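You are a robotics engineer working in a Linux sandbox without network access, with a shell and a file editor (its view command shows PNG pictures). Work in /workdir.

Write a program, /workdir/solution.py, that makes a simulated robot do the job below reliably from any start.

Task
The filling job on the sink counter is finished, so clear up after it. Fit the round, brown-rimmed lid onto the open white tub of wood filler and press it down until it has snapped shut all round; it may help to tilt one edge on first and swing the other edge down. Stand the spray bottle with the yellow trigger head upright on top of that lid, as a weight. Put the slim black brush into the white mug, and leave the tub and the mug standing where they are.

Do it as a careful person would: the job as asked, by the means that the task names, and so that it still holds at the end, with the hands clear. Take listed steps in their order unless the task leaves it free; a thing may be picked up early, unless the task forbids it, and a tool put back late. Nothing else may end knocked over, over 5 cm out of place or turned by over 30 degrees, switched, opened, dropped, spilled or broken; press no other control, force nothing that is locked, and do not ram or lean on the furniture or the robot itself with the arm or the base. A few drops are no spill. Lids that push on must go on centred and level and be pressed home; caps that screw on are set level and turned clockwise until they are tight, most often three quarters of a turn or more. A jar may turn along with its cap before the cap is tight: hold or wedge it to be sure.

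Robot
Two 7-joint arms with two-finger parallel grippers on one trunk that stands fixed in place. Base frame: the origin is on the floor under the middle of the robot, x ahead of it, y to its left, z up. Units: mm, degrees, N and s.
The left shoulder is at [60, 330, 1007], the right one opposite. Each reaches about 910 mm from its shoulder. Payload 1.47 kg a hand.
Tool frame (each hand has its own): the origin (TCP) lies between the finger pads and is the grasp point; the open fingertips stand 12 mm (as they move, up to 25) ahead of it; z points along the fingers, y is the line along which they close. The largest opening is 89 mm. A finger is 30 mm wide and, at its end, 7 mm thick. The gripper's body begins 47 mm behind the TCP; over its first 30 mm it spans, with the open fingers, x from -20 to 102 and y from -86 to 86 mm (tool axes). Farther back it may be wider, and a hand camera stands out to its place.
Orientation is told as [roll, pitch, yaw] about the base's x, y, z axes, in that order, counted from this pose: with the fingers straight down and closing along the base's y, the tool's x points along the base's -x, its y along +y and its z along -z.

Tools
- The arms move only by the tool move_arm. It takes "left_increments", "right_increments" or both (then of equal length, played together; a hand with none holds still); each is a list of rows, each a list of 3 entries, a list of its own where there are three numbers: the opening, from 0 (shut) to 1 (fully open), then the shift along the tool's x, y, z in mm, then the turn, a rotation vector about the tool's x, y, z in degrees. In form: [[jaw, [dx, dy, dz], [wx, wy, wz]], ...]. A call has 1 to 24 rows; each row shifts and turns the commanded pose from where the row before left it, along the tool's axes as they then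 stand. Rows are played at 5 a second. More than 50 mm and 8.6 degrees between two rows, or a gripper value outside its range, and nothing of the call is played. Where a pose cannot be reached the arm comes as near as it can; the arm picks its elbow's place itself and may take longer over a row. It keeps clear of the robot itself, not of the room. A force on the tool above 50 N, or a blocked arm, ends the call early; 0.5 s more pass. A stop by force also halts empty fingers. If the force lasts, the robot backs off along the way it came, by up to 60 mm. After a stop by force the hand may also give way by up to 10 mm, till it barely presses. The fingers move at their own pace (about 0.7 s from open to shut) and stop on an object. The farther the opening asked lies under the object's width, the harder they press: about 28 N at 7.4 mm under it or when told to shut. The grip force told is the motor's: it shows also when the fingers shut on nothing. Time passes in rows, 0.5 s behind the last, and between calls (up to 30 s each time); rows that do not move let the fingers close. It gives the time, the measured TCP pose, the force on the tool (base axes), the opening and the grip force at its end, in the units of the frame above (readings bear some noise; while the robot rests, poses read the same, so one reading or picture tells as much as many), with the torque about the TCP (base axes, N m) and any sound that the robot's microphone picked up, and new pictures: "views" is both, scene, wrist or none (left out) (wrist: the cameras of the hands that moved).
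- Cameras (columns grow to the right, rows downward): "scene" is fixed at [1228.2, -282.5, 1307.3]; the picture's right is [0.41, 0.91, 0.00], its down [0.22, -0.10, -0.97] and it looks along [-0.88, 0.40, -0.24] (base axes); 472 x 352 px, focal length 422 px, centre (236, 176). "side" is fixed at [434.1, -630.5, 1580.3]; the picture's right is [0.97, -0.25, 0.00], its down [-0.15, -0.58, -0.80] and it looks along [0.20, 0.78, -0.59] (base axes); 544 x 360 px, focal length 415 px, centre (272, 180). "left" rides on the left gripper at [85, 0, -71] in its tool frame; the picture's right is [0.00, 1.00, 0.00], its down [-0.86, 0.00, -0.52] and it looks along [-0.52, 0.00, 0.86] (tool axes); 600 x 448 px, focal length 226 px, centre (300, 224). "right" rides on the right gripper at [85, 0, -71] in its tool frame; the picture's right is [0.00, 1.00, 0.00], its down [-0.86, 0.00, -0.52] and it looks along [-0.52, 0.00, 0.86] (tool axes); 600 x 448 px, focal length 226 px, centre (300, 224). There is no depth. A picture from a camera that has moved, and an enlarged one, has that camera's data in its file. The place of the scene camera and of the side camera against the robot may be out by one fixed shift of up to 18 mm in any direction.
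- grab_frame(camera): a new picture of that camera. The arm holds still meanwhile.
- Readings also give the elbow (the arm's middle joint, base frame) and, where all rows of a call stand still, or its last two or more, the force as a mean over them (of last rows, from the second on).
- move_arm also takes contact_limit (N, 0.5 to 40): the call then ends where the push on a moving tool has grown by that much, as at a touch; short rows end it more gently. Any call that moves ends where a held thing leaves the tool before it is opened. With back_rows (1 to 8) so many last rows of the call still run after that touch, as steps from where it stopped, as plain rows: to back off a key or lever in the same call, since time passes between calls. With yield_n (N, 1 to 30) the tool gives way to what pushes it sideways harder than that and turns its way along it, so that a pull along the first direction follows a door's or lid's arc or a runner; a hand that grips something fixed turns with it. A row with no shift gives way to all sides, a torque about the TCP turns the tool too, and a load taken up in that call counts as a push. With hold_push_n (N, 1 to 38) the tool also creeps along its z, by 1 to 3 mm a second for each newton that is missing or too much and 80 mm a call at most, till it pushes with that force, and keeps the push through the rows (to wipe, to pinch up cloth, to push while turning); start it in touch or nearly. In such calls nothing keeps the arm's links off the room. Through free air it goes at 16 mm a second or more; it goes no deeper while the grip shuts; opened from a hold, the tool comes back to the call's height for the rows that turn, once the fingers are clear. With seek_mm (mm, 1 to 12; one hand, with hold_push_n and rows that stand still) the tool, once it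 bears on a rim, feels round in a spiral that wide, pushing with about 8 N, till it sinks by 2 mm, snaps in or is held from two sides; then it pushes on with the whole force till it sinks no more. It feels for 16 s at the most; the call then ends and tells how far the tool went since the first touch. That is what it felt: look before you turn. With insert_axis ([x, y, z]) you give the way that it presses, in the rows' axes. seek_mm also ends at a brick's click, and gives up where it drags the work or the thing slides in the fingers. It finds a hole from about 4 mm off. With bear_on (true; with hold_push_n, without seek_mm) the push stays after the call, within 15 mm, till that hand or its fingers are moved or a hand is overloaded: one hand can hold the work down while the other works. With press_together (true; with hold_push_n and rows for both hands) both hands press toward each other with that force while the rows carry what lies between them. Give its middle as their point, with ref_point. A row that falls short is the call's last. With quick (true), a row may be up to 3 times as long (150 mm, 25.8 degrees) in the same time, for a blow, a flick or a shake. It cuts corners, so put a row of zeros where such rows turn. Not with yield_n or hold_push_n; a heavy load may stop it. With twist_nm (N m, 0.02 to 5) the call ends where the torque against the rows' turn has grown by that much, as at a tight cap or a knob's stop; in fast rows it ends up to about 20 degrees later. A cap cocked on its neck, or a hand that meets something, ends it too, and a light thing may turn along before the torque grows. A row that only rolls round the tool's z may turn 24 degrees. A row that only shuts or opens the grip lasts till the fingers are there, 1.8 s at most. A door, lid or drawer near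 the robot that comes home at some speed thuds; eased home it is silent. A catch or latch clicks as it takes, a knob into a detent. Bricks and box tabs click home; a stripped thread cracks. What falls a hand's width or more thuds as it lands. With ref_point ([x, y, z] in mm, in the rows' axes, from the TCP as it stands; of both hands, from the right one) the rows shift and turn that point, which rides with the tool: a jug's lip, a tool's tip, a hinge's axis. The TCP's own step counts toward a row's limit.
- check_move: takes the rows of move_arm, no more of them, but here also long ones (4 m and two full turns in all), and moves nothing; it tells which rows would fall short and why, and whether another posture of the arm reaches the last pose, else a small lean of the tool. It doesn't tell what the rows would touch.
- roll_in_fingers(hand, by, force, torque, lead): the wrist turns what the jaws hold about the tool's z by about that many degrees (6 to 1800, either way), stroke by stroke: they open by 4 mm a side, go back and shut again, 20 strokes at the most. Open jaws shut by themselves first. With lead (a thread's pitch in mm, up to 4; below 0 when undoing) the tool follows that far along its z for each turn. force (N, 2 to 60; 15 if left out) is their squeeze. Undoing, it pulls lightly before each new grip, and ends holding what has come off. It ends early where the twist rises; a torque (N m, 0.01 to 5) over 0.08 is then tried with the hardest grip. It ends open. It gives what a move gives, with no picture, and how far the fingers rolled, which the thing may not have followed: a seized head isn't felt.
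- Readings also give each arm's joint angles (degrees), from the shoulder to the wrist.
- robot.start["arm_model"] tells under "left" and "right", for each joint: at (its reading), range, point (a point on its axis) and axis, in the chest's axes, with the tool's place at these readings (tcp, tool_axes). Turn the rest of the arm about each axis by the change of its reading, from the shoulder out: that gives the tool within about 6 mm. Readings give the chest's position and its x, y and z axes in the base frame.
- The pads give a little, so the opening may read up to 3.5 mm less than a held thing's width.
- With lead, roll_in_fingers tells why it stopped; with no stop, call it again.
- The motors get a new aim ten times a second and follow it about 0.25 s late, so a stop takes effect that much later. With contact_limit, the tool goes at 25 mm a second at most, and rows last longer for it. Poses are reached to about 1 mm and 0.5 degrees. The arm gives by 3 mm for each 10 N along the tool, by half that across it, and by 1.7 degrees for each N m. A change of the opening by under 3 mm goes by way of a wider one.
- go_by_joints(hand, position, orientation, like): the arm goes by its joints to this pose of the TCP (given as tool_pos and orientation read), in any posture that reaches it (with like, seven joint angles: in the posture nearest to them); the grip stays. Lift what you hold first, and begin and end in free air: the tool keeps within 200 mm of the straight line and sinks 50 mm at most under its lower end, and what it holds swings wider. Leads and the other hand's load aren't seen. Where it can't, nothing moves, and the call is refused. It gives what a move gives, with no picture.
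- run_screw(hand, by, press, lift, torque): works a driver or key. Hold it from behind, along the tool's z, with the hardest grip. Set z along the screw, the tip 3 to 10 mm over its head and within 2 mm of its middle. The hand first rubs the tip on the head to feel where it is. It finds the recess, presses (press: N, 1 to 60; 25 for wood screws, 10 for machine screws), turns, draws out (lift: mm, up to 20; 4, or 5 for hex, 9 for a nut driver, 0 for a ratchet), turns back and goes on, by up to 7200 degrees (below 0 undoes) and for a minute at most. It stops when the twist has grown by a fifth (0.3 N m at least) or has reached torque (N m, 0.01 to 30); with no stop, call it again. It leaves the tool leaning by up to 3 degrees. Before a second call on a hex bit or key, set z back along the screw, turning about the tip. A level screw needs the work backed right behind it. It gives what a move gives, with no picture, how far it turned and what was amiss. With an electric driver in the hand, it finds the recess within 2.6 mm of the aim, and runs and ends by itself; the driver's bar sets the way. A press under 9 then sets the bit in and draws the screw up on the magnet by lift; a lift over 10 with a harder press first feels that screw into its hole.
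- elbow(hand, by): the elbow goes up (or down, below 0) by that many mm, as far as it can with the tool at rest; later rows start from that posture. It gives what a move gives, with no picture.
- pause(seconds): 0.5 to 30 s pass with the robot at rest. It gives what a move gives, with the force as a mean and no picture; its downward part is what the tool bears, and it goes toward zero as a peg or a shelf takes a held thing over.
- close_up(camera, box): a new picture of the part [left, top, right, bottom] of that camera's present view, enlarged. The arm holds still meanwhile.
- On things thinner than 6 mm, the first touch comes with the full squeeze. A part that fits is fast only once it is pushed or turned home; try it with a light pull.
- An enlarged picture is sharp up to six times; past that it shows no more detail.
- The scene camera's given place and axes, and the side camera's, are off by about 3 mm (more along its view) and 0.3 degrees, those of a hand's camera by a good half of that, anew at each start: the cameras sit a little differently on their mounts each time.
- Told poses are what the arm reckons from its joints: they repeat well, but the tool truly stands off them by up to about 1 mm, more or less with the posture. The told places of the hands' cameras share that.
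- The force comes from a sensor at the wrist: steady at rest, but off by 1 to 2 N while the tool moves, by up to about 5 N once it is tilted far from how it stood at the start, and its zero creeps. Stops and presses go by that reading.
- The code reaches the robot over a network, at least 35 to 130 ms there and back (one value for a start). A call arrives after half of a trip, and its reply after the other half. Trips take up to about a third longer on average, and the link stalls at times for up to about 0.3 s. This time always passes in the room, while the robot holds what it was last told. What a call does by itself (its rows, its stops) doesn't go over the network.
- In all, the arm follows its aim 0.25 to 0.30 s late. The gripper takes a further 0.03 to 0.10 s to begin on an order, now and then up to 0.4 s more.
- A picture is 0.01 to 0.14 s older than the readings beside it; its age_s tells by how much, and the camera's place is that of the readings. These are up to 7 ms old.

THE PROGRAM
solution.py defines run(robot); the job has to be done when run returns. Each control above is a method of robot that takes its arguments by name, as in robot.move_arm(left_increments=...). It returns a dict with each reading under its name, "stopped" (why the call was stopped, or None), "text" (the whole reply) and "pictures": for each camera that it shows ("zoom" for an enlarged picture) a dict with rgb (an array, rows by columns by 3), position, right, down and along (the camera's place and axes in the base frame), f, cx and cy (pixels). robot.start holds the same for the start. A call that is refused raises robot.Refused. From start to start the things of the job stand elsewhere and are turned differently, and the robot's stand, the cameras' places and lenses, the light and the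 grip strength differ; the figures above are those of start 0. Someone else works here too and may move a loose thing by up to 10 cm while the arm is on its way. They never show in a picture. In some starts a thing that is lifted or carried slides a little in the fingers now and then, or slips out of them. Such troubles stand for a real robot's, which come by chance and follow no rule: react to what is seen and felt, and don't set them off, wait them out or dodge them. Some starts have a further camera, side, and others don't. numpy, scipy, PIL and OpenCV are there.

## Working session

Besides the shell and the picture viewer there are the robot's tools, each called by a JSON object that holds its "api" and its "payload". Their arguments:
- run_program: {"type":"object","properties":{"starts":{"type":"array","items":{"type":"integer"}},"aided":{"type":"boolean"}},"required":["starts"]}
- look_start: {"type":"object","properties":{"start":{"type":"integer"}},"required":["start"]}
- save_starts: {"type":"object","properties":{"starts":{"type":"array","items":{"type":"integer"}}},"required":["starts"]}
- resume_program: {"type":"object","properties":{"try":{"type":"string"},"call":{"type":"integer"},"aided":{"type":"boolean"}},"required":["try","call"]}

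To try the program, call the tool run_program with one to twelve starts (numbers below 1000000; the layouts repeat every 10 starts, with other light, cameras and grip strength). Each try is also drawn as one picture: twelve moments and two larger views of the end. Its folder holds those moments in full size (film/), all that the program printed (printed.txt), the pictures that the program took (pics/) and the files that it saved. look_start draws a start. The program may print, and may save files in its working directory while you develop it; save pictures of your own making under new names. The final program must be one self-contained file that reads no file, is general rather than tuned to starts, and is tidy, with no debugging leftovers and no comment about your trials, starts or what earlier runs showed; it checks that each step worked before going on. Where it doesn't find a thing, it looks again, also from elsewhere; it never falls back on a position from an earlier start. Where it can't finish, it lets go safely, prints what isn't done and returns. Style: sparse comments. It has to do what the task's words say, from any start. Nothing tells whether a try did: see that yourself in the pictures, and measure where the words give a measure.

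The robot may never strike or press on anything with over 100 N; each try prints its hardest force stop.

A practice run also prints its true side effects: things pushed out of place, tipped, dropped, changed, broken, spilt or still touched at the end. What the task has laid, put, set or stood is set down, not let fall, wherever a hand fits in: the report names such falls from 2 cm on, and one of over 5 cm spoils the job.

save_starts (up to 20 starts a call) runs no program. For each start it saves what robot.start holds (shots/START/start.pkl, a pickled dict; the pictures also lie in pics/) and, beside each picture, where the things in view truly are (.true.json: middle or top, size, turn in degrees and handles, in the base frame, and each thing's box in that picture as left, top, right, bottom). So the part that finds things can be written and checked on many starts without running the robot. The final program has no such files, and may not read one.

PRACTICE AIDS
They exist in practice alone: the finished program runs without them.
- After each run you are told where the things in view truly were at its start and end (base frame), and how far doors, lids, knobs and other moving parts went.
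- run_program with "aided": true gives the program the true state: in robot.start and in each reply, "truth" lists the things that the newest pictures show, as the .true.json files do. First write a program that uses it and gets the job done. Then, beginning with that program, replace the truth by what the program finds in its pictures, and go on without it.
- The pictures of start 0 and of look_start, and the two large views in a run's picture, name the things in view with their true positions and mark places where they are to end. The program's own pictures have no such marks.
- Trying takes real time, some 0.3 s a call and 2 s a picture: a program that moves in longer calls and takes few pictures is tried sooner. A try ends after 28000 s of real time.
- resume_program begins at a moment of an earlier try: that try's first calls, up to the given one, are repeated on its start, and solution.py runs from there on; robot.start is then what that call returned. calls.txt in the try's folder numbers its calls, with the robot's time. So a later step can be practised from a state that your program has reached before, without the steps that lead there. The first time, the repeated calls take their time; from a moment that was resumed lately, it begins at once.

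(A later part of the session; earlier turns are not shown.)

View /workdir/runs/091_start210/film.png

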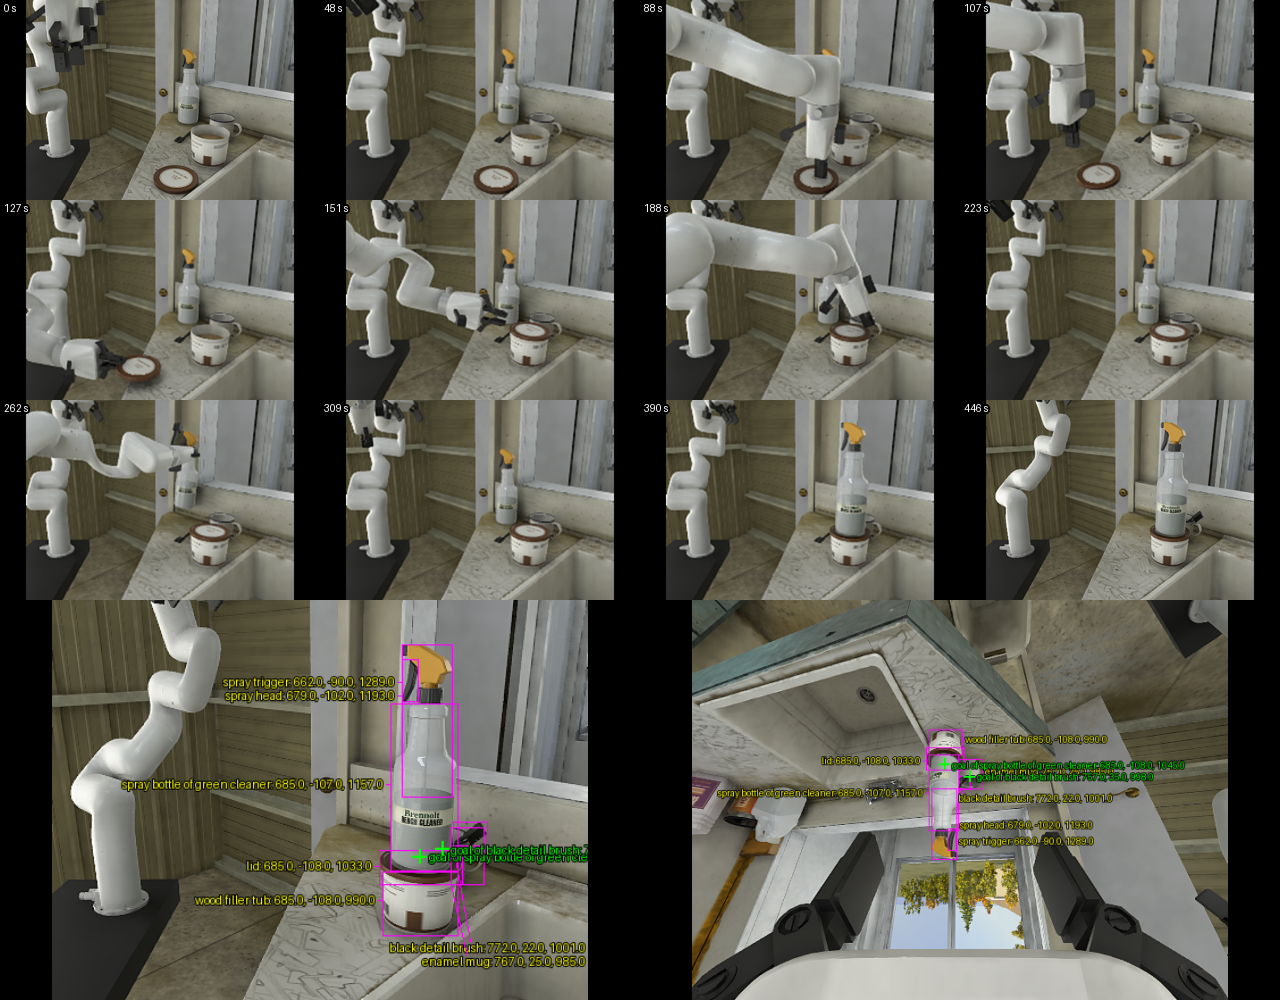

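View /workdir/runs/091_start217/film.png

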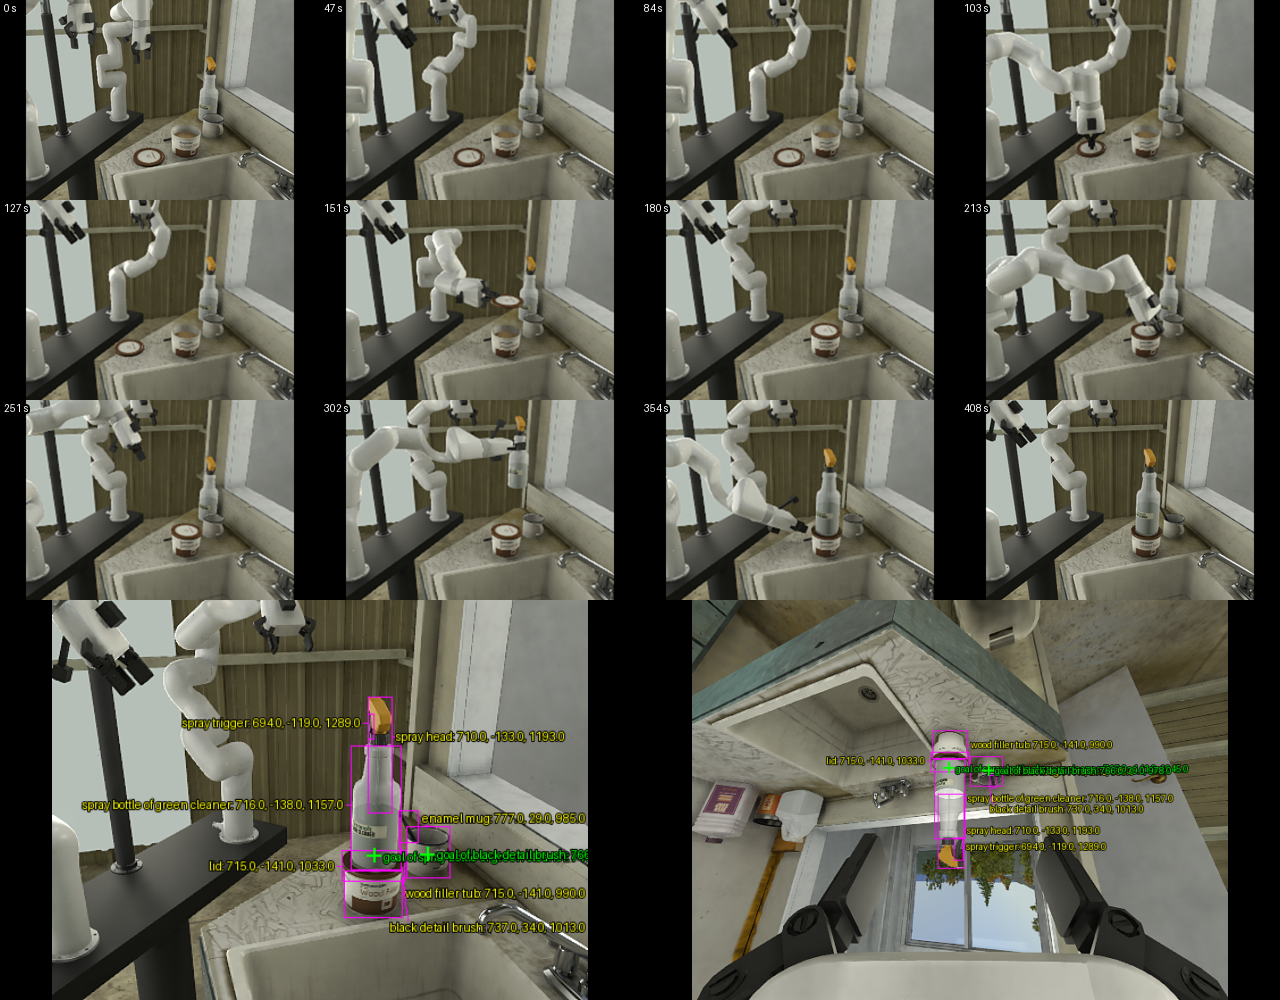

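```bash
cd /workdir && sed -n 1,700p solution.py | cut -c1-200 | head -420
```

```text
"""Clear up the sink counter: lid onto the tub, spray bottle onto the lid, brush into the mug."""
import functools
import itertools
import math
import re

import cv2
import numpy as np
from scipy import ndimage, optimize
from scipy.spatial.transform import Rotation

HANDS = ("right", "left")
UP = np.array([0.0, 0.0, 1.0])
TOOL_DOWN = np.diag([-1.0, 1.0, -1.0])
CAMERA_PLACE = np.array([85.0, 0.0, -71.0])
CAMERA_AXES = np.array([[0.0, 1.0, 0.0], [-0.856, 0.0, -0.517], [-0.517, 0.0, 0.856]])

# Sizes in mm; a pair is a circle's radius and height.
LID_R, LID_H, LABEL_R, LABEL_H = 57.6, 9.5, 42.3, 8.2
TUB_R, TUB_H = 55.0, 89.0
BAND, FILLER, LIP = ((49.0, 5.1), (49.0, 8.9)), (51.1, 59.4), (53.4, 89.4)
SHUT_H, SEATED_H = 92.0, 93.6  # the lid's top over the counter when snapped shut, and when it only sits on the tub
MUG_R, MUG_H, MUG_RIM, MUG_FOOT = 45.0, 80.0, (43.3, 78.0), (40.5, 2.1)
BOTTLE_R, BOTTLE_H, COLLAR = 42.0, 297.0, (16.3, 223.7, 242.0)
HEAD = ((11, 247), (-13, 247), (-26, 263), (-20, 278), (20, 295), (31, 295), (31, 283))
BRUSH_L, BRUSH_R, BRUSH_HEAD, BRISTLES = 145.0, 4.7, 38.0, 18.0
PROP = 8.5  # how much higher the brush's middle lies when it stands on its bristles
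MAX_OPENING = 89.0
SENSOR = 152.0  # how far behind the TCP the wrist feels forces


class Failed(Exception):
    """A step did not work out."""


class Lost(Failed):
    """A thing was not found from any place."""


# ---------------------------------------------------------------- geometry

def unit(v):
    v = np.asarray(v, float)
    return v / np.linalg.norm(v, axis=-1, keepdims=True)


def length(v):
    return float(np.linalg.norm(v))


def at(xy, z):
    return np.array([xy[0], xy[1], z], float)


def heading(degrees):
    return np.array([math.cos(math.radians(degrees)), math.sin(math.radians(degrees)), 0.0])


def ring(middle, radius, count=12):
    return np.array([middle + heading(a) * radius for a in np.arange(count) * 360 / count])


def azimuth(v):
    return math.degrees(math.atan2(v[1], v[0]))


def turn(axis, degrees):
    return Rotation.from_rotvec(unit(axis) * math.radians(degrees)).as_matrix()


def tool_axes(z, x):
    z = unit(z)
    x = unit(x - z * np.dot(x, z))
    return np.stack([x, np.cross(z, x), z], 1)


def orientation(rot):
    """Roll, pitch and yaw of the tool, as the robot counts them."""
    m = rot @ TOOL_DOWN
    yaw = math.atan2(m[1, 0], m[0, 0])
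    m = turn(UP, -math.degrees(yaw)) @ m
    return np.degrees([math.atan2(-m[1, 2], m[1, 1]), math.atan2(-m[2, 0], m[0, 0]), yaw]).tolist()


def angle_between(ra, rb):
    return math.degrees(Rotation.from_matrix(ra.T @ rb).magnitude())


def between(a, b, step, degrees):
    """Poses on the straight way from pose a (left out) to pose b."""
    spin = Rotation.from_matrix(a[1].T @ b[1]).as_rotvec()
    n = max(1, math.ceil(length(b[0] - a[0]) / step), math.ceil(math.degrees(length(spin)) / degrees))
    return [(a[0] + (b[0] - a[0]) * i / n, a[1] @ Rotation.from_rotvec(spin * i / n).as_matrix())
            for i in range(1, n + 1)]


def tip_reach(opening):
    """How far the fingertips stand ahead of the TCP."""
    return float(np.interp(opening, [0, 22, 44, 67, 89], [24.8, 25.3, 23.9, 19.9, 12.7]))


def box_points(lo, hi, spacing):
    axes = [np.linspace(a, b, max(2, math.ceil((b - a) / spacing) + 1)) for a, b in zip(lo, hi)]
    grid = np.stack(np.meshgrid(*axes), -1).reshape(-1, 3)
    return grid[(np.isclose(grid, lo) | np.isclose(grid, hi)).any(1)]


@functools.lru_cache(None)
def hand_points(opening):
    """Points on the hand's body and on its fingers, in the tool frame."""
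    half, tip = opening / 2, tip_reach(opening)
    body = [box_points((-26, -54, -75), (30, 54, -42), 22), box_points((-34, -55, -150), (37, 55, -95), 36),
            box_points((-56, -20, -117), (-36, 20, -74), 45), box_points((76, -19, -98), (112, 19, -60), 20),
            [[55, 0, -110]]]
    fingers = []
    for side in (-1, 1):
        flip = np.array([1, side, 1])
        body.append(box_points((-7, half + 12, tip - 76), (7, 54 + 0.38 * opening, tip - 62), 25) * flip)
        body.append(box_points((-14, half, tip - 60), (14, half + 18, tip - 38), 30) * flip)
        fingers.append(box_points((-15, half, tip - 32), (15, half + 14, tip - 13), 20) * flip)
        fingers.append(box_points((-15, half, tip - 0.1), (15, half + 7, tip), 15)[::2] * flip)
    return np.vstack(body), np.vstack(fingers)


def hand_solids(opening):
    """The hand's convex parts, in the tool frame."""
    half, tip = opening / 2, tip_reach(opening)
    parts = [box_points((-28, -55, -70), (30, 55, -45), 200), box_points((-34, -55, -165), (37, 55, -70), 200),
             box_points((40, -19, -115), (112, 19, -66), 200)]
    for flip in ([1, 1, 1], [1, -1, 1]):
        parts.append(np.vstack([box_points((-16, half - 1, tip), (16, half + 8, tip + 1), 200),
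                                box_points((-16, half - 1, tip - 45), (16, half + 16, tip - 13), 200)]) * flip)
        parts.append(np.vstack([box_points((-16, half - 1, tip - 60), (16, half + 20, tip - 32), 200),
                                box_points((-9, 40, -75), (9, 58 + 0.38 * opening, tip - 60), 200)]) * flip)
    return parts


def spin_matrices(axis, angles):
    k = np.cross(np.eye(3), axis)
    return np.eye(3) + np.sin(angles)[:, None, None] * k + (1 - np.cos(angles))[:, None, None] * (k @ k)


class Chain:
    """Kinematics of one arm, for many postures at once (radians)."""

    RADII = np.array([68, 62, 62, 66, 58, 56, 54, 66, 42, 42, 46])

    def __init__(self, start, hand):
        model = start["arm_model"][hand]
        origin, axes = np.array(start["chest position"]), np.array(start["chest axes"])
        self.zero = np.radians(model["at"])
        self.low, self.high = np.radians(model["range"]).T
        self.points = origin + np.array(model["point"]) @ axes
        self.axes = unit(np.array(model["axis"]) @ axes)
        self.tcp = origin + np.array(model["tcp"]) @ axes
        self.tool = Rotation.from_matrix((np.array(model["tool_axes"]) @ axes).T).as_matrix()
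        self.shoulder = self.points[0]
        self.low[3] = math.radians(35)  # the arm is stretched a little below this

    def seeds(self, random, count):
        middle, spread = np.radians([[0, 10, 0, 90, 0, 45, 0], [90, 45, 70, 30, 160, 100, 160]])
        return middle + spread * random.uniform(-1, 1, (count, 7))

    def forward(self, q):
        rot, shift = np.broadcast_to(np.eye(3), (len(q), 3, 3)), np.zeros((len(q), 3))
        points, axes = [], []
        for i in range(7):
            points.append(rot @ self.points[i] + shift)
            axes.append(rot @ self.axes[i])
            rot = rot @ spin_matrices(self.axes[i], q[:, i] - self.zero[i])
            shift = points[-1] - rot @ self.points[i]
        return rot @ self.tcp + shift, rot @ self.tool, np.stack(points, 1), np.stack(axes, 1)

    def solve(self, q, pos, rot, steps):
        """Least joint motion from the postures q to the poses; gives postures and which got there."""
        for step in range(steps + 1):
            tcp, tool, points, axes = self.forward(q)
            error = np.hstack([(pos - tcp) / 300, Rotation.from_matrix(rot @ tool.transpose(0, 2, 1)).as_rotvec()])
            size = np.linalg.norm(error, axis=1)
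            if step == steps or size.max() < 0.001:
                return q, size < 0.006
            jac = np.concatenate([np.cross(axes, tcp[:, None] - points) / 300, axes], 2)
            error *= np.minimum(1, 0.5 / np.maximum(size, 1e-9))[:, None]
            gain = np.linalg.solve(jac.transpose(0, 2, 1) @ jac + 0.002 * np.eye(6), error[..., None])
            q = np.clip(q + (jac @ gain)[..., 0], self.low + 0.03, self.high - 0.03)

    def slack(self, q):
        return np.degrees(np.minimum(q - self.low, self.high - q).min(-1))

    def balls(self, q):
        """Centres of balls (RADII) that cover the links, and the tool's poses."""
        tcp, tool, points, axes = self.forward(q)
        shoulder, upper, elbow, wrist = points[:, 1], points[:, 2], points[:, 3], points[:, 5]
        bend = wrist + axes[:, 4] * np.sum((elbow - wrist) * axes[:, 4], 1, keepdims=True)
        centres = [shoulder, shoulder * 0.6 + upper * 0.4, shoulder * 0.25 + upper * 0.75, elbow]
        centres += [bend + (wrist - bend) * t for t in (0.2, 0.47, 0.74, 1.0)]
        centres += [tcp - tool[:, :, 2] * back for back in (175, 210, 250)]
        return np.stack(centres, 1), tcp, tool


class Counter:
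    """The sink counter; u runs along the wall and v towards it, from the corner of the slanting front edge."""

    EDGE = heading(125.2)
    INWARD = heading(35.2)
    EDGE_LENGTH, LEFT_END, SINK_U, SINK_V, WALL_V = 615.0, -355.0, 85.0, 33.0, 578.0

    def __init__(self, corner, degrees):
        self.corner, self.degrees = np.array(corner, float), degrees
        self.top = self.corner[2]
        self.axes = turn(UP, degrees)
        self.edge, self.inward = self.axes @ self.EDGE, self.axes @ self.INWARD

    def local(self, points):
        return (points - self.corner) @ self.axes

    def inset(self, points):
        """How far inside the front edge."""
        return (points - self.corner) @ self.inward

    def margin(self, points):
        """How far inside the outline of the flat top."""
        u, v, _ = np.moveaxis(self.local(points), -1, 0)
        return np.min([self.inset(points), v, u - self.LEFT_END, self.seam_distance(points)], 0)

    def seam_distance(self, points):
        """How far from the wall and from the sink's rim."""
        u, v, _ = np.moveaxis(self.local(points), -1, 0)
        return np.minimum(self.SINK_U - u, self.WALL_V - v)

    def top_distance(self, points):
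        u, v, h = np.moveaxis(self.local(points), -1, 0)
        outside = np.max([-self.inset(points) - 6 * (h < -4), -v - 6, self.LEFT_END - u], 0)
        return np.minimum(corner_distance(outside, h), corner_distance(np.maximum(self.SINK_U - u, -v), h - 9))

    def wall_distance(self, points):
        u, v, h = np.moveaxis(self.local(points), -1, 0)
        jamb = corner_distance(u - self.LEFT_END - 20, self.WALL_V - 35 - v)
        tap = corner_distance(np.maximum(270 - u, 320 - v), h - 170)
        return np.min([self.WALL_V - v, jamb, tap], 0)


def corner_distance(a, b):
    """Signed distance from the region where both a and b are negative."""
    return np.hypot(np.maximum(a, 0), np.maximum(b, 0)) + np.minimum(np.maximum(a, b), 0)


class Room:
    """The counter and the things on it, each by the middle of its foot."""

    SHAPES = {"lid": [(LID_R, 0, LID_H)], "tub": [(TUB_R, 0, TUB_H)], "mug": [(MUG_R, 0, MUG_H)],
              "bottle": [(BOTTLE_R, 0, 150), (28, 150, 222), (42, 222, BOTTLE_H)]}

    def __init__(self):
        self.counter = None
        self.things, self.cameras = {}, []
        self.brush_axis = self.handle = None  # the ways that the brush's head and the mug's handle point
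        self.trigger = np.zeros(3)  # and the bottle's trigger
        self.upturned = False  # whether the lid lies on its face
        self.low_side = None  # where it hangs over, if it lies askew on the tub
        self.sound = None  # what was last heard of the lid: a snap as it shuts, a pop as it comes off
        self.variety = 0  # how much worse than the best a way may be, once the same mishap has come again

    def set_top(self, top):
        """Put the counter, and the things with it, at this height."""
        rise = UP * (top - self.counter.top)
        self.counter.corner, self.counter.top = self.counter.corner + rise, top
        for name in self.things:
            self.things[name] = self.things[name] + rise

    def solids(self, skip):
        """Convex sets of points that cover the standing things."""
        return [np.vstack([ring(foot + UP * h, r) for h in heights]) for name, foot in self.things.items()
                if name not in skip for r, *heights in self.SHAPES.get(name, [])]

    def thing_distance(self, name, points):
        offset = points - self.things[name]
        if name == "brush":
            along = np.clip(offset @ self.brush_axis, -BRUSH_L / 2, BRUSH_L / 2)
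            return np.linalg.norm(offset - along[..., None] * self.brush_axis, axis=-1) - 2 * BRUSH_R
        parts = [(offset, *shape) for shape in self.SHAPES[name]]
        if name == "mug":
            parts.append((offset, 76, 0, 72) if self.handle is None else (offset - self.handle * 56, 22, 0, 72))
        return np.min([corner_distance(np.hypot(p[..., 0], p[..., 1]) - r, np.maximum(low - p[..., 2], p[..., 2] - high))
                       for p, r, low, high in parts], 0)

    def distance(self, points, skip=()):
        x, y, z = np.moveaxis(points, -1, 0)
        mast, base = np.hypot(x + 115, y) - 40, corner_distance(x - 170, z - 750)
        head = corner_distance(np.hypot(x + 85, np.maximum(np.abs(y) - 60, 0)) - 80, np.abs(z - 1545) - 70)
        found = [mast, base, head, corner_distance(np.hypot(x - 60, np.abs(y) - 330) - 65, z - 980)]
        if self.counter and "wall" not in skip:
            found.append(self.counter.wall_distance(points))
        if self.counter and "counter" not in skip:
            found.append(self.counter.top_distance(points))
        found += [self.thing_distance(name, points) for name in self.things if name not in skip]
        return np.min(found, 0)


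# ---------------------------------------------------------------- vision

# Weights of log brightness, redness and yellowness.
TINTS = {"dark": (-0.7, 0, 0), "brown": (-0.3, 0.9, 0.4), "tan": (0, 1.0, 1.0), "yellow": (0, 0.3, 0.7),
         "blue": (-0.9, 0, -0.6), "light": (1.0, 0, 0)}
ROUGHNESS = {"yellow": 1.6, "dark": 0.7}  # mm by which the outlines may miss edges of these tints


class View:
    """A picture with its camera; doubt is how far that camera may stand from where it is told to."""

    def __init__(self, picture, camera=None, doubt=2.0):
        self.camera, self.doubt = camera, doubt
        self.eye = np.asarray(picture["position"], float)
        self.axes = np.array([picture["right"], picture["down"], picture["along"]], float)
        self.f, self.centre = picture["f"], np.array([picture["cx"], picture["cy"]], float)
        self.rgb, self.size = picture["rgb"], np.array(picture["rgb"].shape[1::-1])
        self.nearest = np.full(self.rgb.shape[:2], 1e4, np.float32)

    def image(self):
        red, green, blue = np.moveaxis(np.log(self.rgb.astype(np.float32) + 6), -1, 0)
        return np.dstack([(red + green + blue) / 3, red - green, green - blue])

    def pixels(self, points):
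        x, y, depth = (points @ axis - self.eye @ axis for axis in self.axes)
        gain = self.f / np.maximum(depth, 10)
        return np.stack([np.where(depth > 10, x * gain + self.centre[0], -1e4), y * gain + self.centre[1]], -1)

    def scale(self, point):
        """Pixels a millimetre."""
        return self.f / max(10.0, (point - self.eye) @ self.axes[2])

    def hide(self, solids):
        """Note where these convex solids cover the picture, and how near they are."""
        for solid in sorted(solids, key=lambda solid: -np.linalg.norm(solid - self.eye, axis=1).min()):
            seen = (solid - self.eye) @ self.axes.T
            if (seen[:, 2] > 10).mean() > 0.5:
                pixels = np.clip(seen[:, :2] / np.maximum(seen[:, 2:], 5) * self.f + self.centre, -2e4, 2e4)
                cv2.fillConvexPoly(self.nearest, cv2.convexHull(pixels.astype(np.int32)), np.linalg.norm(seen, axis=1).min())

    def shown(self, points):
        """The share of the points that are in the picture and not hidden."""
        return np.mean(look_up(self.nearest, self.pixels(points)[None]) > length(points.mean(0) - self.eye) - 60)

    @functools.lru_cache(24)
    def steps(self, tint, blur):
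        """The tint's step across each pixel, along columns and rows."""
        smooth = cv2.GaussianBlur(cv2.transform(self.image, np.float32([TINTS[tint]])), (0, 0), blur)
        return cv2.merge([cv2.Sobel(smooth, -1, *order, scale=0.31 * math.hypot(blur, 0.8)) for order in ((1, 0), (0, 1))])

    def dark_share(self, lines):
        """For rows of points along lines, the share at which something at least pencil thick is darker than both sides."""
        middle = lines.mean((0, 1))
        across = unit(np.cross(lines[:, -1] - lines[:, 0], middle - self.eye))[:, None]
        light = cv2.GaussianBlur(self.image[..., 0], (0, 0), max(0.5, self.scale(middle)))
        bands = np.array([look_up(light, self.pixels(lines + across * off)) for off in range(-26, 27, 2)])
        seen = look_up(self.nearest, self.pixels(lines)) > length(middle - self.eye)
        darker = np.array([np.minimum(bands[k:k + 8].max(0), bands[k + 15:k + 23].max(0)) - bands[k + 10:k + 13].max(0)
                           for k in range(5)])
        return (np.clip((darker - 0.35) / 0.25, 0, 1) * seen).mean(2).max(0)

    def plan(self, middle, reach, cell):
        """The brightness of the level plane through middle as seen from above, and where it is in view."""
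        steps = np.arange(-round(reach / cell), round(reach / cell) + 1) * cell
        places = middle + np.stack([*np.meshgrid(steps, steps, indexing="ij"), np.zeros((len(steps),) * 2)], -1)
        smooth = cv2.GaussianBlur(self.image[..., 0], (0, 0), max(0.4, 0.45 * cell * self.scale(middle)))
        found = look_up(np.dstack([smooth, self.nearest]), self.pixels(places))
        return found[..., 0], found[..., 1] > np.linalg.norm(places - self.eye, axis=2)


def look_up(image, pixels):
    return cv2.remap(image, (pixels - 0.5).astype(np.float32), None, cv2.INTER_LINEAR, borderValue=0)


# An outline is a list of edges as they show from an eye, all in the thing's own axes. An edge is (points along it,
# a point on the side where the tint is stronger, the tint, how far it lies from the points away from that side).

def arc(eye, radius, height, first, last, step=15):
    """Points on a level circle, between these bearings counted from the eye's."""
    angles = np.radians(azimuth(eye) + np.linspace(first, last, round((last - first) / step) + 1))
    return np.stack([radius * np.cos(angles), radius * np.sin(angles), np.full(len(angles), height)], 1)


def flanks(eye, radius, low, high, tint, count, top_radius=None):
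    """The two sides of an upright cylinder or cone."""
    graze = math.degrees(math.acos(min(0.99, radius / length(eye[:2]))))
    ends = zip(*(arc(eye, r, h, -graze, graze, 2 * graze) for r, h in ((radius, low), (top_radius or radius, high))))
    return [(np.linspace(a, b, count), UP * (low + high) / 2, tint, 0) for a, b in ends]


def rim_outline(eye):
    """The lid without its label, as it shows when it is upturned."""
    middle, near, far = UP * LID_H / 2, (-67, 67), (105, 255)
    edges = [(arc(eye, LID_R - 0.2, LID_H - 0.5, *(far if eye[2] > LID_H else near)), middle, "brown", 0),
             (arc(eye, LID_R, 0.7, *(near if eye[2] > 0 else far)), middle, "brown", 0)]
    return edges + flanks(eye, LID_R, 2, LID_H - 2.5, "brown", 2)


def lid_outline(eye):
    label = arc(eye, LABEL_R, LABEL_H, 0, 345)
    return rim_outline(eye) + [(label, label * [1.1, 1.1, 1], "brown", 0)] * int(eye[2] > LID_H + 0.2 * length(eye[:2]))


def wall_outline(eye):
    """The tub's white sides and the brown band round its foot."""
    bottom, top = arc(eye, *BAND[0], -66, 66, 11), arc(eye, *BAND[1], -66, 66, 22)
    return [(bottom, bottom + UP, "brown", 0), (top, top - UP, "brown", 0)] + flanks(eye, 52.2, 50, 74, "light", 4, 53.6)


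def tub_outline(eye):
    def within(points, radius, height):
        crossing = points + (eye - points) * ((height - points[:, 2]) / (eye[2] - points[:, 2]))[:, None]
        return points[np.hypot(crossing[:, 0], crossing[:, 1]) < radius - 1.5]

    edges = wall_outline(eye) + flanks(eye, TUB_R, TUB_H - 6, TUB_H - 2, "light", 2)
    if eye[2] > TUB_H + 5:
        filler, lip = within(arc(eye, *FILLER, 5, 355, 10), *LIP), within(arc(eye, *LIP, -85, 85, 10), *FILLER)
        edges += [(points, points * [0.9, 0.9, 1], "tan", 0) for points in (filler, lip) if len(points) > 1]
    return edges
```

{"api": "run_program", "payload": {"starts": [220,221,222,223,224,225,226,227,228,229]}}

```text
start 220: the program ran to its end; ended at 392 s after 336 calls; force stops 0; side effects: none; picture: runs/092_start220/film.png
truly, at the start (base frame, mm): wood filler tub middle [685.0, -109.0, 990.0], turned 164.0 degrees; spray bottle of green cleaner middle [662.0, 207.0, 1064.0], turned -45.0 degrees; lid middle [581.0, -213.0, 950.0], turned -45.0 degrees; black detail brush middle [638.0, 60.0, 949.0], turned -123.0 degrees; enamel mug middle [768.0, 24.0, 985.0], turned -45.0 degrees; spray trigger middle [642.0, 228.0, 1196.0], turned to -0.0 degrees (shut 0.0, open 18.0); spray head middle [657.0, 213.0, 1100.0], turned -45.0 degrees
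truly, at the end (base frame, mm): wood filler tub middle [687.0, -107.0, 990.0], turned 163.0 degrees; spray bottle of green cleaner middle [685.0, -106.0, 1157.0], turned -47.0 degrees; lid middle [687.0, -107.0, 1033.0], turned -44.0 degrees; black detail brush middle [773.0, 24.0, 1001.0], turned -42.0 degrees; enamel mug middle [767.0, 25.0, 985.0], turned -45.0 degrees; spray trigger middle [666.0, -84.0, 1289.0], turned to -0.0 degrees (shut 0.0, open 18.0); spray head middle [680.0, -100.0, 1193.0], turned -47.0 degrees
truly, parts that move: spray trigger turns from 0 (shut) to 18 (open) degrees: -0 at the start, -0 to -0 on the way, -0 at the end; swing spout turns from -35 (shut) to 70 (open) degrees: 0 at the start, 0 to 0 on the way, 0 at the end; hot tap turns from 0 (shut) to 85 (open) degrees: 0 at the start, 0 to 0 on the way, 0 at the end; cold tap turns from 0 (shut) to 85 (open) degrees: 0 at the start, 0 to 0 on the way, 0 at the end
Done: shutting the tub.
Done: standing the bottle on the lid.
Done: putting the brush into the mug.

start 221: the program ran to its end; ended at 404 s after 379 calls; force stops 0; side effects: none; picture: runs/092_start221/film.png
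truly, at the start (base frame, mm): wood filler tub middle [685.0, -175.0, 990.0], turned -144.0 degrees; spray bottle of green cleaner middle [617.0, 182.0, 1064.0], turned -45.0 degrees; lid middle [535.0, -238.0, 950.0], turned -45.0 degrees; black detail brush middle [571.0, -26.0, 949.0], turned 65.0 degrees; enamel mug middle [723.0, -1.0, 985.0], turned -45.0 degrees; spray trigger middle [597.0, 202.0, 1196.0], turned to -0.0 degrees (shut 0.0, open 18.0); spray head middle [612.0, 187.0, 1100.0], turned -45.0 degrees
truly, at the end (base frame, mm): wood filler tub middle [686.0, -174.0, 990.0], turned -144.0 degrees; spray bottle of green cleaner middle [685.0, -173.0, 1157.0], turned -34.0 degrees; lid middle [686.0, -174.0, 1033.0], turned -46.0 degrees; black detail brush middle [686.0, 14.0, 1015.0], turned 12.0 degrees; enamel mug middle [724.0, 0.0, 985.0], turned -45.0 degrees; spray trigger middle [661.0, -157.0, 1289.0], turned to -0.0 degrees (shut 0.0, open 18.0); spray head middle [679.0, -169.0, 1193.0], turned -34.0 degrees
truly, parts that move: spray trigger turns from 0 (shut) to 18 (open) degrees: -0 at the start, -0 to -0 on the way, -0 at the end; swing spout turns from -35 (shut) to 70 (open) degrees: 0 at the start, 0 to 0 on the way, 0 at the end; hot tap turns from 0 (shut) to 85 (open) degrees: 0 at the start, 0 to 0 on the way, 0 at the end; cold tap turns from 0 (shut) to 85 (open) degrees: 0 at the start, 0 to 0 on the way, 0 at the end
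the brush did not come between the fingers
Done: shutting the tub.
Done: standing the bottle on the lid.
Done: putting the brush into the mug.

start 222: the program ran to its end; ended at 379 s after 348 calls; force stops 0; side effects: none; picture: runs/092_start222/film.png
truly, at the start (base frame, mm): wood filler tub middle [664.0, -128.0, 990.0], turned 20.0 degrees; spray bottle of green cleaner middle [611.0, 188.0, 1064.0], turned -45.0 degrees; lid middle [529.0, -232.0, 950.0], turned -45.0 degrees; black detail brush middle [567.0, 45.0, 949.0], turned 87.0 degrees; enamel mug middle [716.0, 5.0, 985.0], turned -45.0 degrees; spray trigger middle [590.0, 209.0, 1196.0], turned to -0.0 degrees (shut 0.0, open 18.0); spray head middle [606.0, 194.0, 1100.0], turned -45.0 degrees
truly, at the end (base frame, mm): wood filler tub middle [664.0, -126.0, 990.0], turned 20.0 degrees; spray bottle of green cleaner middle [668.0, -127.0, 1157.0], turned -50.0 degrees; lid middle [664.0, -126.0, 1033.0], turned -47.0 degrees; black detail brush middle [732.0, 6.0, 1012.0], turned 149.0 degrees; enamel mug middle [716.0, 5.0, 985.0], turned -45.0 degrees; spray trigger middle [649.0, -105.0, 1289.0], turned to -0.0 degrees (shut 0.0, open 18.0); spray head middle [663.0, -121.0, 1193.0], turned -50.0 degrees
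truly, parts that move: spray trigger turns from 0 (shut) to 18 (open) degrees: -0 at the start, -0 to -0 on the way, -0 at the end; swing spout turns from -35 (shut) to 70 (open) degrees: 0 at the start, 0 to 0 on the way, 0 at the end; hot tap turns from 0 (shut) to 85 (open) degrees: 0 at the start, 0 to 0 on the way, 0 at the end; cold tap turns from 0 (shut) to 85 (open) degrees: 0 at the start, 0 to 0 on the way, 0 at the end
Done: shutting the tub.
Done: standing the bottle on the lid.
Done: putting the brush into the mug.

start 223: the program ran to its end; ended at 340 s after 323 calls; force stops 0; side effects: none; picture: runs/092_start223/film.png
truly, at the start (base frame, mm): wood filler tub middle [624.0, -172.0, 990.0], turned 120.0 degrees; spray bottle of green cleaner middle [572.0, 175.0, 1064.0], turned -45.0 degrees; lid middle [490.0, -245.0, 950.0], turned -45.0 degrees; black detail brush middle [549.0, 35.0, 949.0], turned -92.0 degrees; enamel mug middle [740.0, -36.0, 985.0], turned 87.0 degrees; spray trigger middle [552.0, 195.0, 1196.0], turned to -0.0 degrees (shut 0.0, open 18.0); spray head middle [567.0, 180.0, 1100.0], turned -45.0 degrees
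truly, at the end (base frame, mm): wood filler tub middle [623.0, -170.0, 990.0], turned 120.0 degrees; spray bottle of green cleaner middle [624.0, -168.0, 1157.0], turned -51.0 degrees; lid middle [623.0, -170.0, 1033.0], turned -43.0 degrees; black detail brush middle [743.0, -35.0, 1004.0], turned -123.0 degrees; enamel mug middle [740.0, -36.0, 985.0], turned 87.0 degrees; spray trigger middle [606.0, -145.0, 1289.0], turned to -0.0 degrees (shut 0.0, open 18.0); spray head middle [619.0, -162.0, 1193.0], turned -51.0 degrees
truly, parts that move: spray trigger turns from 0 (shut) to 18 (open) degrees: -0 at the start, -0 to -0 on the way, -0 at the end; swing spout turns from -35 (shut) to 70 (open) degrees: 0 at the start, 0 to 0 on the way, 0 at the end; hot tap turns from 0 (shut) to 85 (open) degrees: 0 at the start, 0 to 0 on the way, 0 at the end; cold tap turns from 0 (shut) to 85 (open) degrees: 0 at the start, 0 to 0 on the way, 0 at the end
Done: shutting the tub.
Done: standing the bottle on the lid.
Done: putting the brush into the mug.

start 224: the program ran to its end; ended at 341 s after 318 calls; force stops 0; side effects: none; picture: runs/092_start224/film.png
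truly, at the start (base frame, mm): wood filler tub middle [420.0, -569.0, 990.0], turned -90.0 degrees; spray bottle of green cleaner middle [615.0, -320.0, 1064.0], turned -90.0 degrees; lid middle [260.0, -559.0, 950.0], turned -90.0 degrees; black detail brush middle [438.0, -374.0, 949.0], turned 101.0 degrees; enamel mug middle [560.0, -524.0, 985.0], turned -90.0 degrees; spray head middle [615.0, -313.0, 1100.0], turned -90.0 degrees; spray trigger middle [615.0, -291.0, 1196.0], turned to -0.0 degrees (shut 0.0, open 18.0)
truly, at the end (base frame, mm): wood filler tub middle [421.0, -564.0, 990.0], turned -91.0 degrees; spray bottle of green cleaner middle [424.0, -566.0, 1157.0], turned -100.0 degrees; lid middle [421.0, -564.0, 1033.0], turned -115.0 degrees; black detail brush middle [565.0, -537.0, 1012.0], turned 88.0 degrees; enamel mug middle [560.0, -524.0, 985.0], turned -90.0 degrees; spray trigger middle [429.0, -537.0, 1289.0], turned to -0.0 degrees (shut 0.0, open 18.0); spray head middle [425.0, -558.0, 1193.0], turned -100.0 degrees
truly, parts that move: spray trigger turns from 0 (shut) to 18 (open) degrees: -0 at the start, -0 to -0 on the way, -0 at the end; swing spout turns from -35 (shut) to 70 (open) degrees: 0 at the start, 0 to 0 on the way, 0 at the end; hot tap turns from 0 (shut) to 85 (open) degrees: 0 at the start, 0 to 0 on the way, 0 at the end; cold tap turns from 0 (shut) to 85 (open) degrees: 0 at the start, 0 to 0 on the way, 0 at the end
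Done: shutting the tub.
Done: standing the bottle on the lid.
Done: putting the brush into the mug.

start 225: the program ran to its end; ended at 360 s after 331 calls; force stops 0; side effects: none; picture: runs/092_start225/film.png
truly, at the start (base frame, mm): wood filler tub middle [662.0, -138.0, 990.0], turned -45.0 degrees; spray bottle of green cleaner middle [624.0, 175.0, 1064.0], turned -45.0 degrees; lid middle [542.0, -244.0, 950.0], turned -45.0 degrees; black detail brush middle [548.0, 50.0, 949.0], turned -175.0 degrees; enamel mug middle [768.0, -23.0, 985.0], turned 89.0 degrees; spray trigger middle [604.0, 195.0, 1196.0], turned to -0.0 degrees (shut 0.0, open 18.0); spray head middle [619.0, 180.0, 1100.0], turned -45.0 degrees
truly, at the end (base frame, mm): wood filler tub middle [661.0, -137.0, 990.0], turned -45.0 degrees; spray bottle of green cleaner middle [660.0, -137.0, 1157.0], turned -44.0 degrees; lid middle [661.0, -137.0, 1033.0], turned -45.0 degrees; black detail brush middle [794.0, -47.0, 1012.0], turned 151.0 degrees; enamel mug middle [768.0, -23.0, 985.0], turned 89.0 degrees; spray trigger middle [640.0, -117.0, 1289.0], turned to -0.0 degrees (shut 0.0, open 18.0); spray head middle [655.0, -132.0, 1193.0], turned -44.0 degrees
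truly, parts that move: spray trigger turns from 0 (shut) to 18 (open) degrees: -0 at the start, -0 to -0 on the way, -0 at the end; swing spout turns from -35 (shut) to 70 (open) degrees: 0 at the start, 0 to 0 on the way, 0 at the end; hot tap turns from 0 (shut) to 85 (open) degrees: 0 at the start, 0 to 0 on the way, 0 at the end; cold tap turns from 0 (shut) to 85 (open) degrees: 0 at the start, 0 to 0 on the way, 0 at the end
Done: shutting the tub.
Done: standing the bottle on the lid.
Done: putting the brush into the mug.

start 226: the program ran to its end; ended at 412 s after 379 calls; force stops 0; side effects: none; picture: runs/092_start226/film.png
truly, at the start (base frame, mm): wood filler tub middle [654.0, -139.0, 990.0], turned -31.0 degrees; spray bottle of green cleaner middle [630.0, 169.0, 1064.0], turned -45.0 degrees; lid middle [546.0, -249.0, 950.0], turned -45.0 degrees; black detail brush middle [584.0, -13.0, 949.0], turned 62.0 degrees; enamel mug middle [771.0, -32.0, 985.0], turned 100.0 degrees; spray trigger middle [610.0, 190.0, 1196.0], turned to -0.0 degrees (shut 0.0, open 18.0); spray head middle [625.0, 175.0, 1100.0], turned -45.0 degrees
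truly, at the end (base frame, mm): wood filler tub middle [650.0, -136.0, 990.0], turned -31.0 degrees; spray bottle of green cleaner middle [652.0, -138.0, 1157.0], turned -43.0 degrees; lid middle [650.0, -136.0, 1033.0], turned -45.0 degrees; black detail brush middle [800.0, -56.0, 1012.0], turned 147.0 degrees; enamel mug middle [771.0, -32.0, 985.0], turned 100.0 degrees; spray trigger middle [631.0, -118.0, 1289.0], turned to -0.0 degrees (shut 0.0, open 18.0); spray head middle [647.0, -133.0, 1193.0], turned -43.0 degrees
truly, parts that move: spray trigger turns from 0 (shut) to 18 (open) degrees: -0 at the start, -0 to -0 on the way, -0 at the end; swing spout turns from -35 (shut) to 70 (open) degrees: 0 at the start, 0 to 0 on the way, 0 at the end; hot tap turns from 0 (shut) to 85 (open) degrees: 0 at the start, 0 to 0 on the way, 0 at the end; cold tap turns from 0 (shut) to 85 (open) degrees: 0 at the start, 0 to 0 on the way, 0 at the end
Done: shutting the tub.
Done: standing the bottle on the lid.
Done: putting the brush into the mug.

start 227: the program ran to its end; ended at 452 s after 404 calls; force stops 0; side effects: none; picture: runs/092_start227/film.png
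truly, at the start (base frame, mm): wood filler tub middle [714.0, -143.0, 990.0], turned 45.0 degrees; spray bottle of green cleaner middle [695.0, 175.0, 1064.0], turned -45.0 degrees; lid middle [613.0, -245.0, 950.0], turned -45.0 degrees; black detail brush middle [658.0, -60.0, 949.0], turned 51.0 degrees; enamel mug middle [774.0, 28.0, 985.0], turned -42.0 degrees; spray trigger middle [675.0, 195.0, 1196.0], turned to -0.0 degrees (shut 0.0, open 18.0); spray head middle [690.0, 180.0, 1100.0], turned -45.0 degrees
truly, at the end (base frame, mm): wood filler tub middle [714.0, -140.0, 990.0], turned 45.0 degrees; spray bottle of green cleaner middle [715.0, -138.0, 1157.0], turned -43.0 degrees; lid middle [714.0, -140.0, 1033.0], turned -46.0 degrees; black detail brush middle [735.0, 35.0, 1013.0], turned 23.0 degrees; enamel mug middle [776.0, 29.0, 985.0], turned -42.0 degrees; spray trigger middle [693.0, -118.0, 1289.0], turned to -0.0 degrees (shut 0.0, open 18.0); spray head middle [709.0, -133.0, 1193.0], turned -43.0 degrees
truly, parts that move: spray trigger turns from 0 (shut) to 18 (open) degrees: -0 at the start, -0 to -0 on the way, -0 at the end; swing spout turns from -35 (shut) to 70 (open) degrees: 0 at the start, 0 to 0 on the way, 0 at the end; hot tap turns from 0 (shut) to 85 (open) degrees: 0 at the start, 0 to 0 on the way, 0 at the end; cold tap turns from 0 (shut) to 85 (open) degrees: 0 at the start, 0 to 0 on the way, 0 at the end
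the brush slipped out of the fingers
Done: shutting the tub.
Done: standing the bottle on the lid.
Done: putting the brush into the mug.

start 228: the program ran to its end; ended at 352 s after 328 calls; force stops 0; side effects: none; picture: runs/092_start228/film.png
truly, at the start (base frame, mm): wood filler tub middle [628.0, -175.0, 990.0], turned -45.0 degrees; spray bottle of green cleaner middle [590.0, 138.0, 1064.0], turned -45.0 degrees; lid middle [508.0, -281.0, 950.0], turned -45.0 degrees; black detail brush middle [563.0, -109.0, 949.0], turned 43.0 degrees; enamel mug middle [695.0, -45.0, 985.0], turned -45.0 degrees; spray trigger middle [570.0, 158.0, 1196.0], turned to -0.0 degrees (shut 0.0, open 18.0); spray head middle [585.0, 143.0, 1100.0], turned -45.0 degrees
truly, at the end (base frame, mm): wood filler tub middle [629.0, -175.0, 990.0], turned -45.0 degrees; spray bottle of green cleaner middle [631.0, -174.0, 1157.0], turned -41.0 degrees; lid middle [629.0, -175.0, 1033.0], turned -44.0 degrees; black detail brush middle [662.0, -23.0, 1017.0], turned -8.0 degrees; enamel mug middle [696.0, -44.0, 985.0], turned -45.0 degrees; spray trigger middle [609.0, -156.0, 1289.0], turned to -0.0 degrees (shut 0.0, open 18.0); spray head middle [625.0, -170.0, 1193.0], turned -41.0 degrees
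truly, parts that move: spray trigger turns from 0 (shut) to 18 (open) degrees: -0 at the start, -0 to -0 on the way, -0 at the end; swing spout turns from -35 (shut) to 70 (open) degrees: 0 at the start, 0 to 0 on the way, 0 at the end; hot tap turns from 0 (shut) to 85 (open) degrees: 0 at the start, 0 to 0 on the way, 0 at the end; cold tap turns from 0 (shut) to 85 (open) degrees: 0 at the start, 0 to 0 on the way, 0 at the end
Done: shutting the tub.
Done: standing the bottle on the lid.
Done: putting the brush into the mug.

start 229: the program ran to its end; ended at 380 s after 341 calls; force stops 0; side effects: none; picture: runs/092_start229/film.png
truly, at the start (base frame, mm): wood filler tub middle [625.0, -143.0, 990.0], turned 166.0 degrees; spray bottle of green cleaner middle [578.0, 180.0, 1064.0], turned -45.0 degrees; lid middle [496.0, -240.0, 950.0], turned -45.0 degrees; black detail brush middle [570.0, 19.0, 949.0], turned 65.0 degrees; enamel mug middle [728.0, 3.0, 985.0], turned 118.0 degrees; spray trigger middle [557.0, 201.0, 1196.0], turned to -0.0 degrees (shut 0.0, open 18.0); spray head middle [572.0, 186.0, 1100.0], turned -45.0 degrees
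truly, at the end (base frame, mm): wood filler tub middle [627.0, -145.0, 990.0], turned 166.0 degrees; spray bottle of green cleaner middle [629.0, -144.0, 1157.0], turned -47.0 degrees; lid middle [627.0, -145.0, 1033.0], turned -45.0 degrees; black detail brush middle [710.0, -7.0, 1016.0], turned 22.0 degrees; enamel mug middle [729.0, 4.0, 985.0], turned 118.0 degrees; spray trigger middle [609.0, -123.0, 1289.0], turned to -0.0 degrees (shut 0.0, open 18.0); spray head middle [624.0, -139.0, 1193.0], turned -47.0 degrees
truly, parts that move: spray trigger turns from 0 (shut) to 18 (open) degrees: -0 at the start, -0 to -0 on the way, -0 at the end; swing spout turns from -35 (shut) to 70 (open) degrees: 0 at the start, 0 to 0 on the way, 0 at the end; hot tap turns from 0 (shut) to 85 (open) degrees: 0 at the start, 0 to 0 on the way, 0 at the end; cold tap turns from 0 (shut) to 85 (open) degrees: 0 at the start, 0 to 0 on the way, 0 at the end
Done: shutting the tub.
Done: standing the bottle on the lid.
Done: putting the brush into the mug.
```

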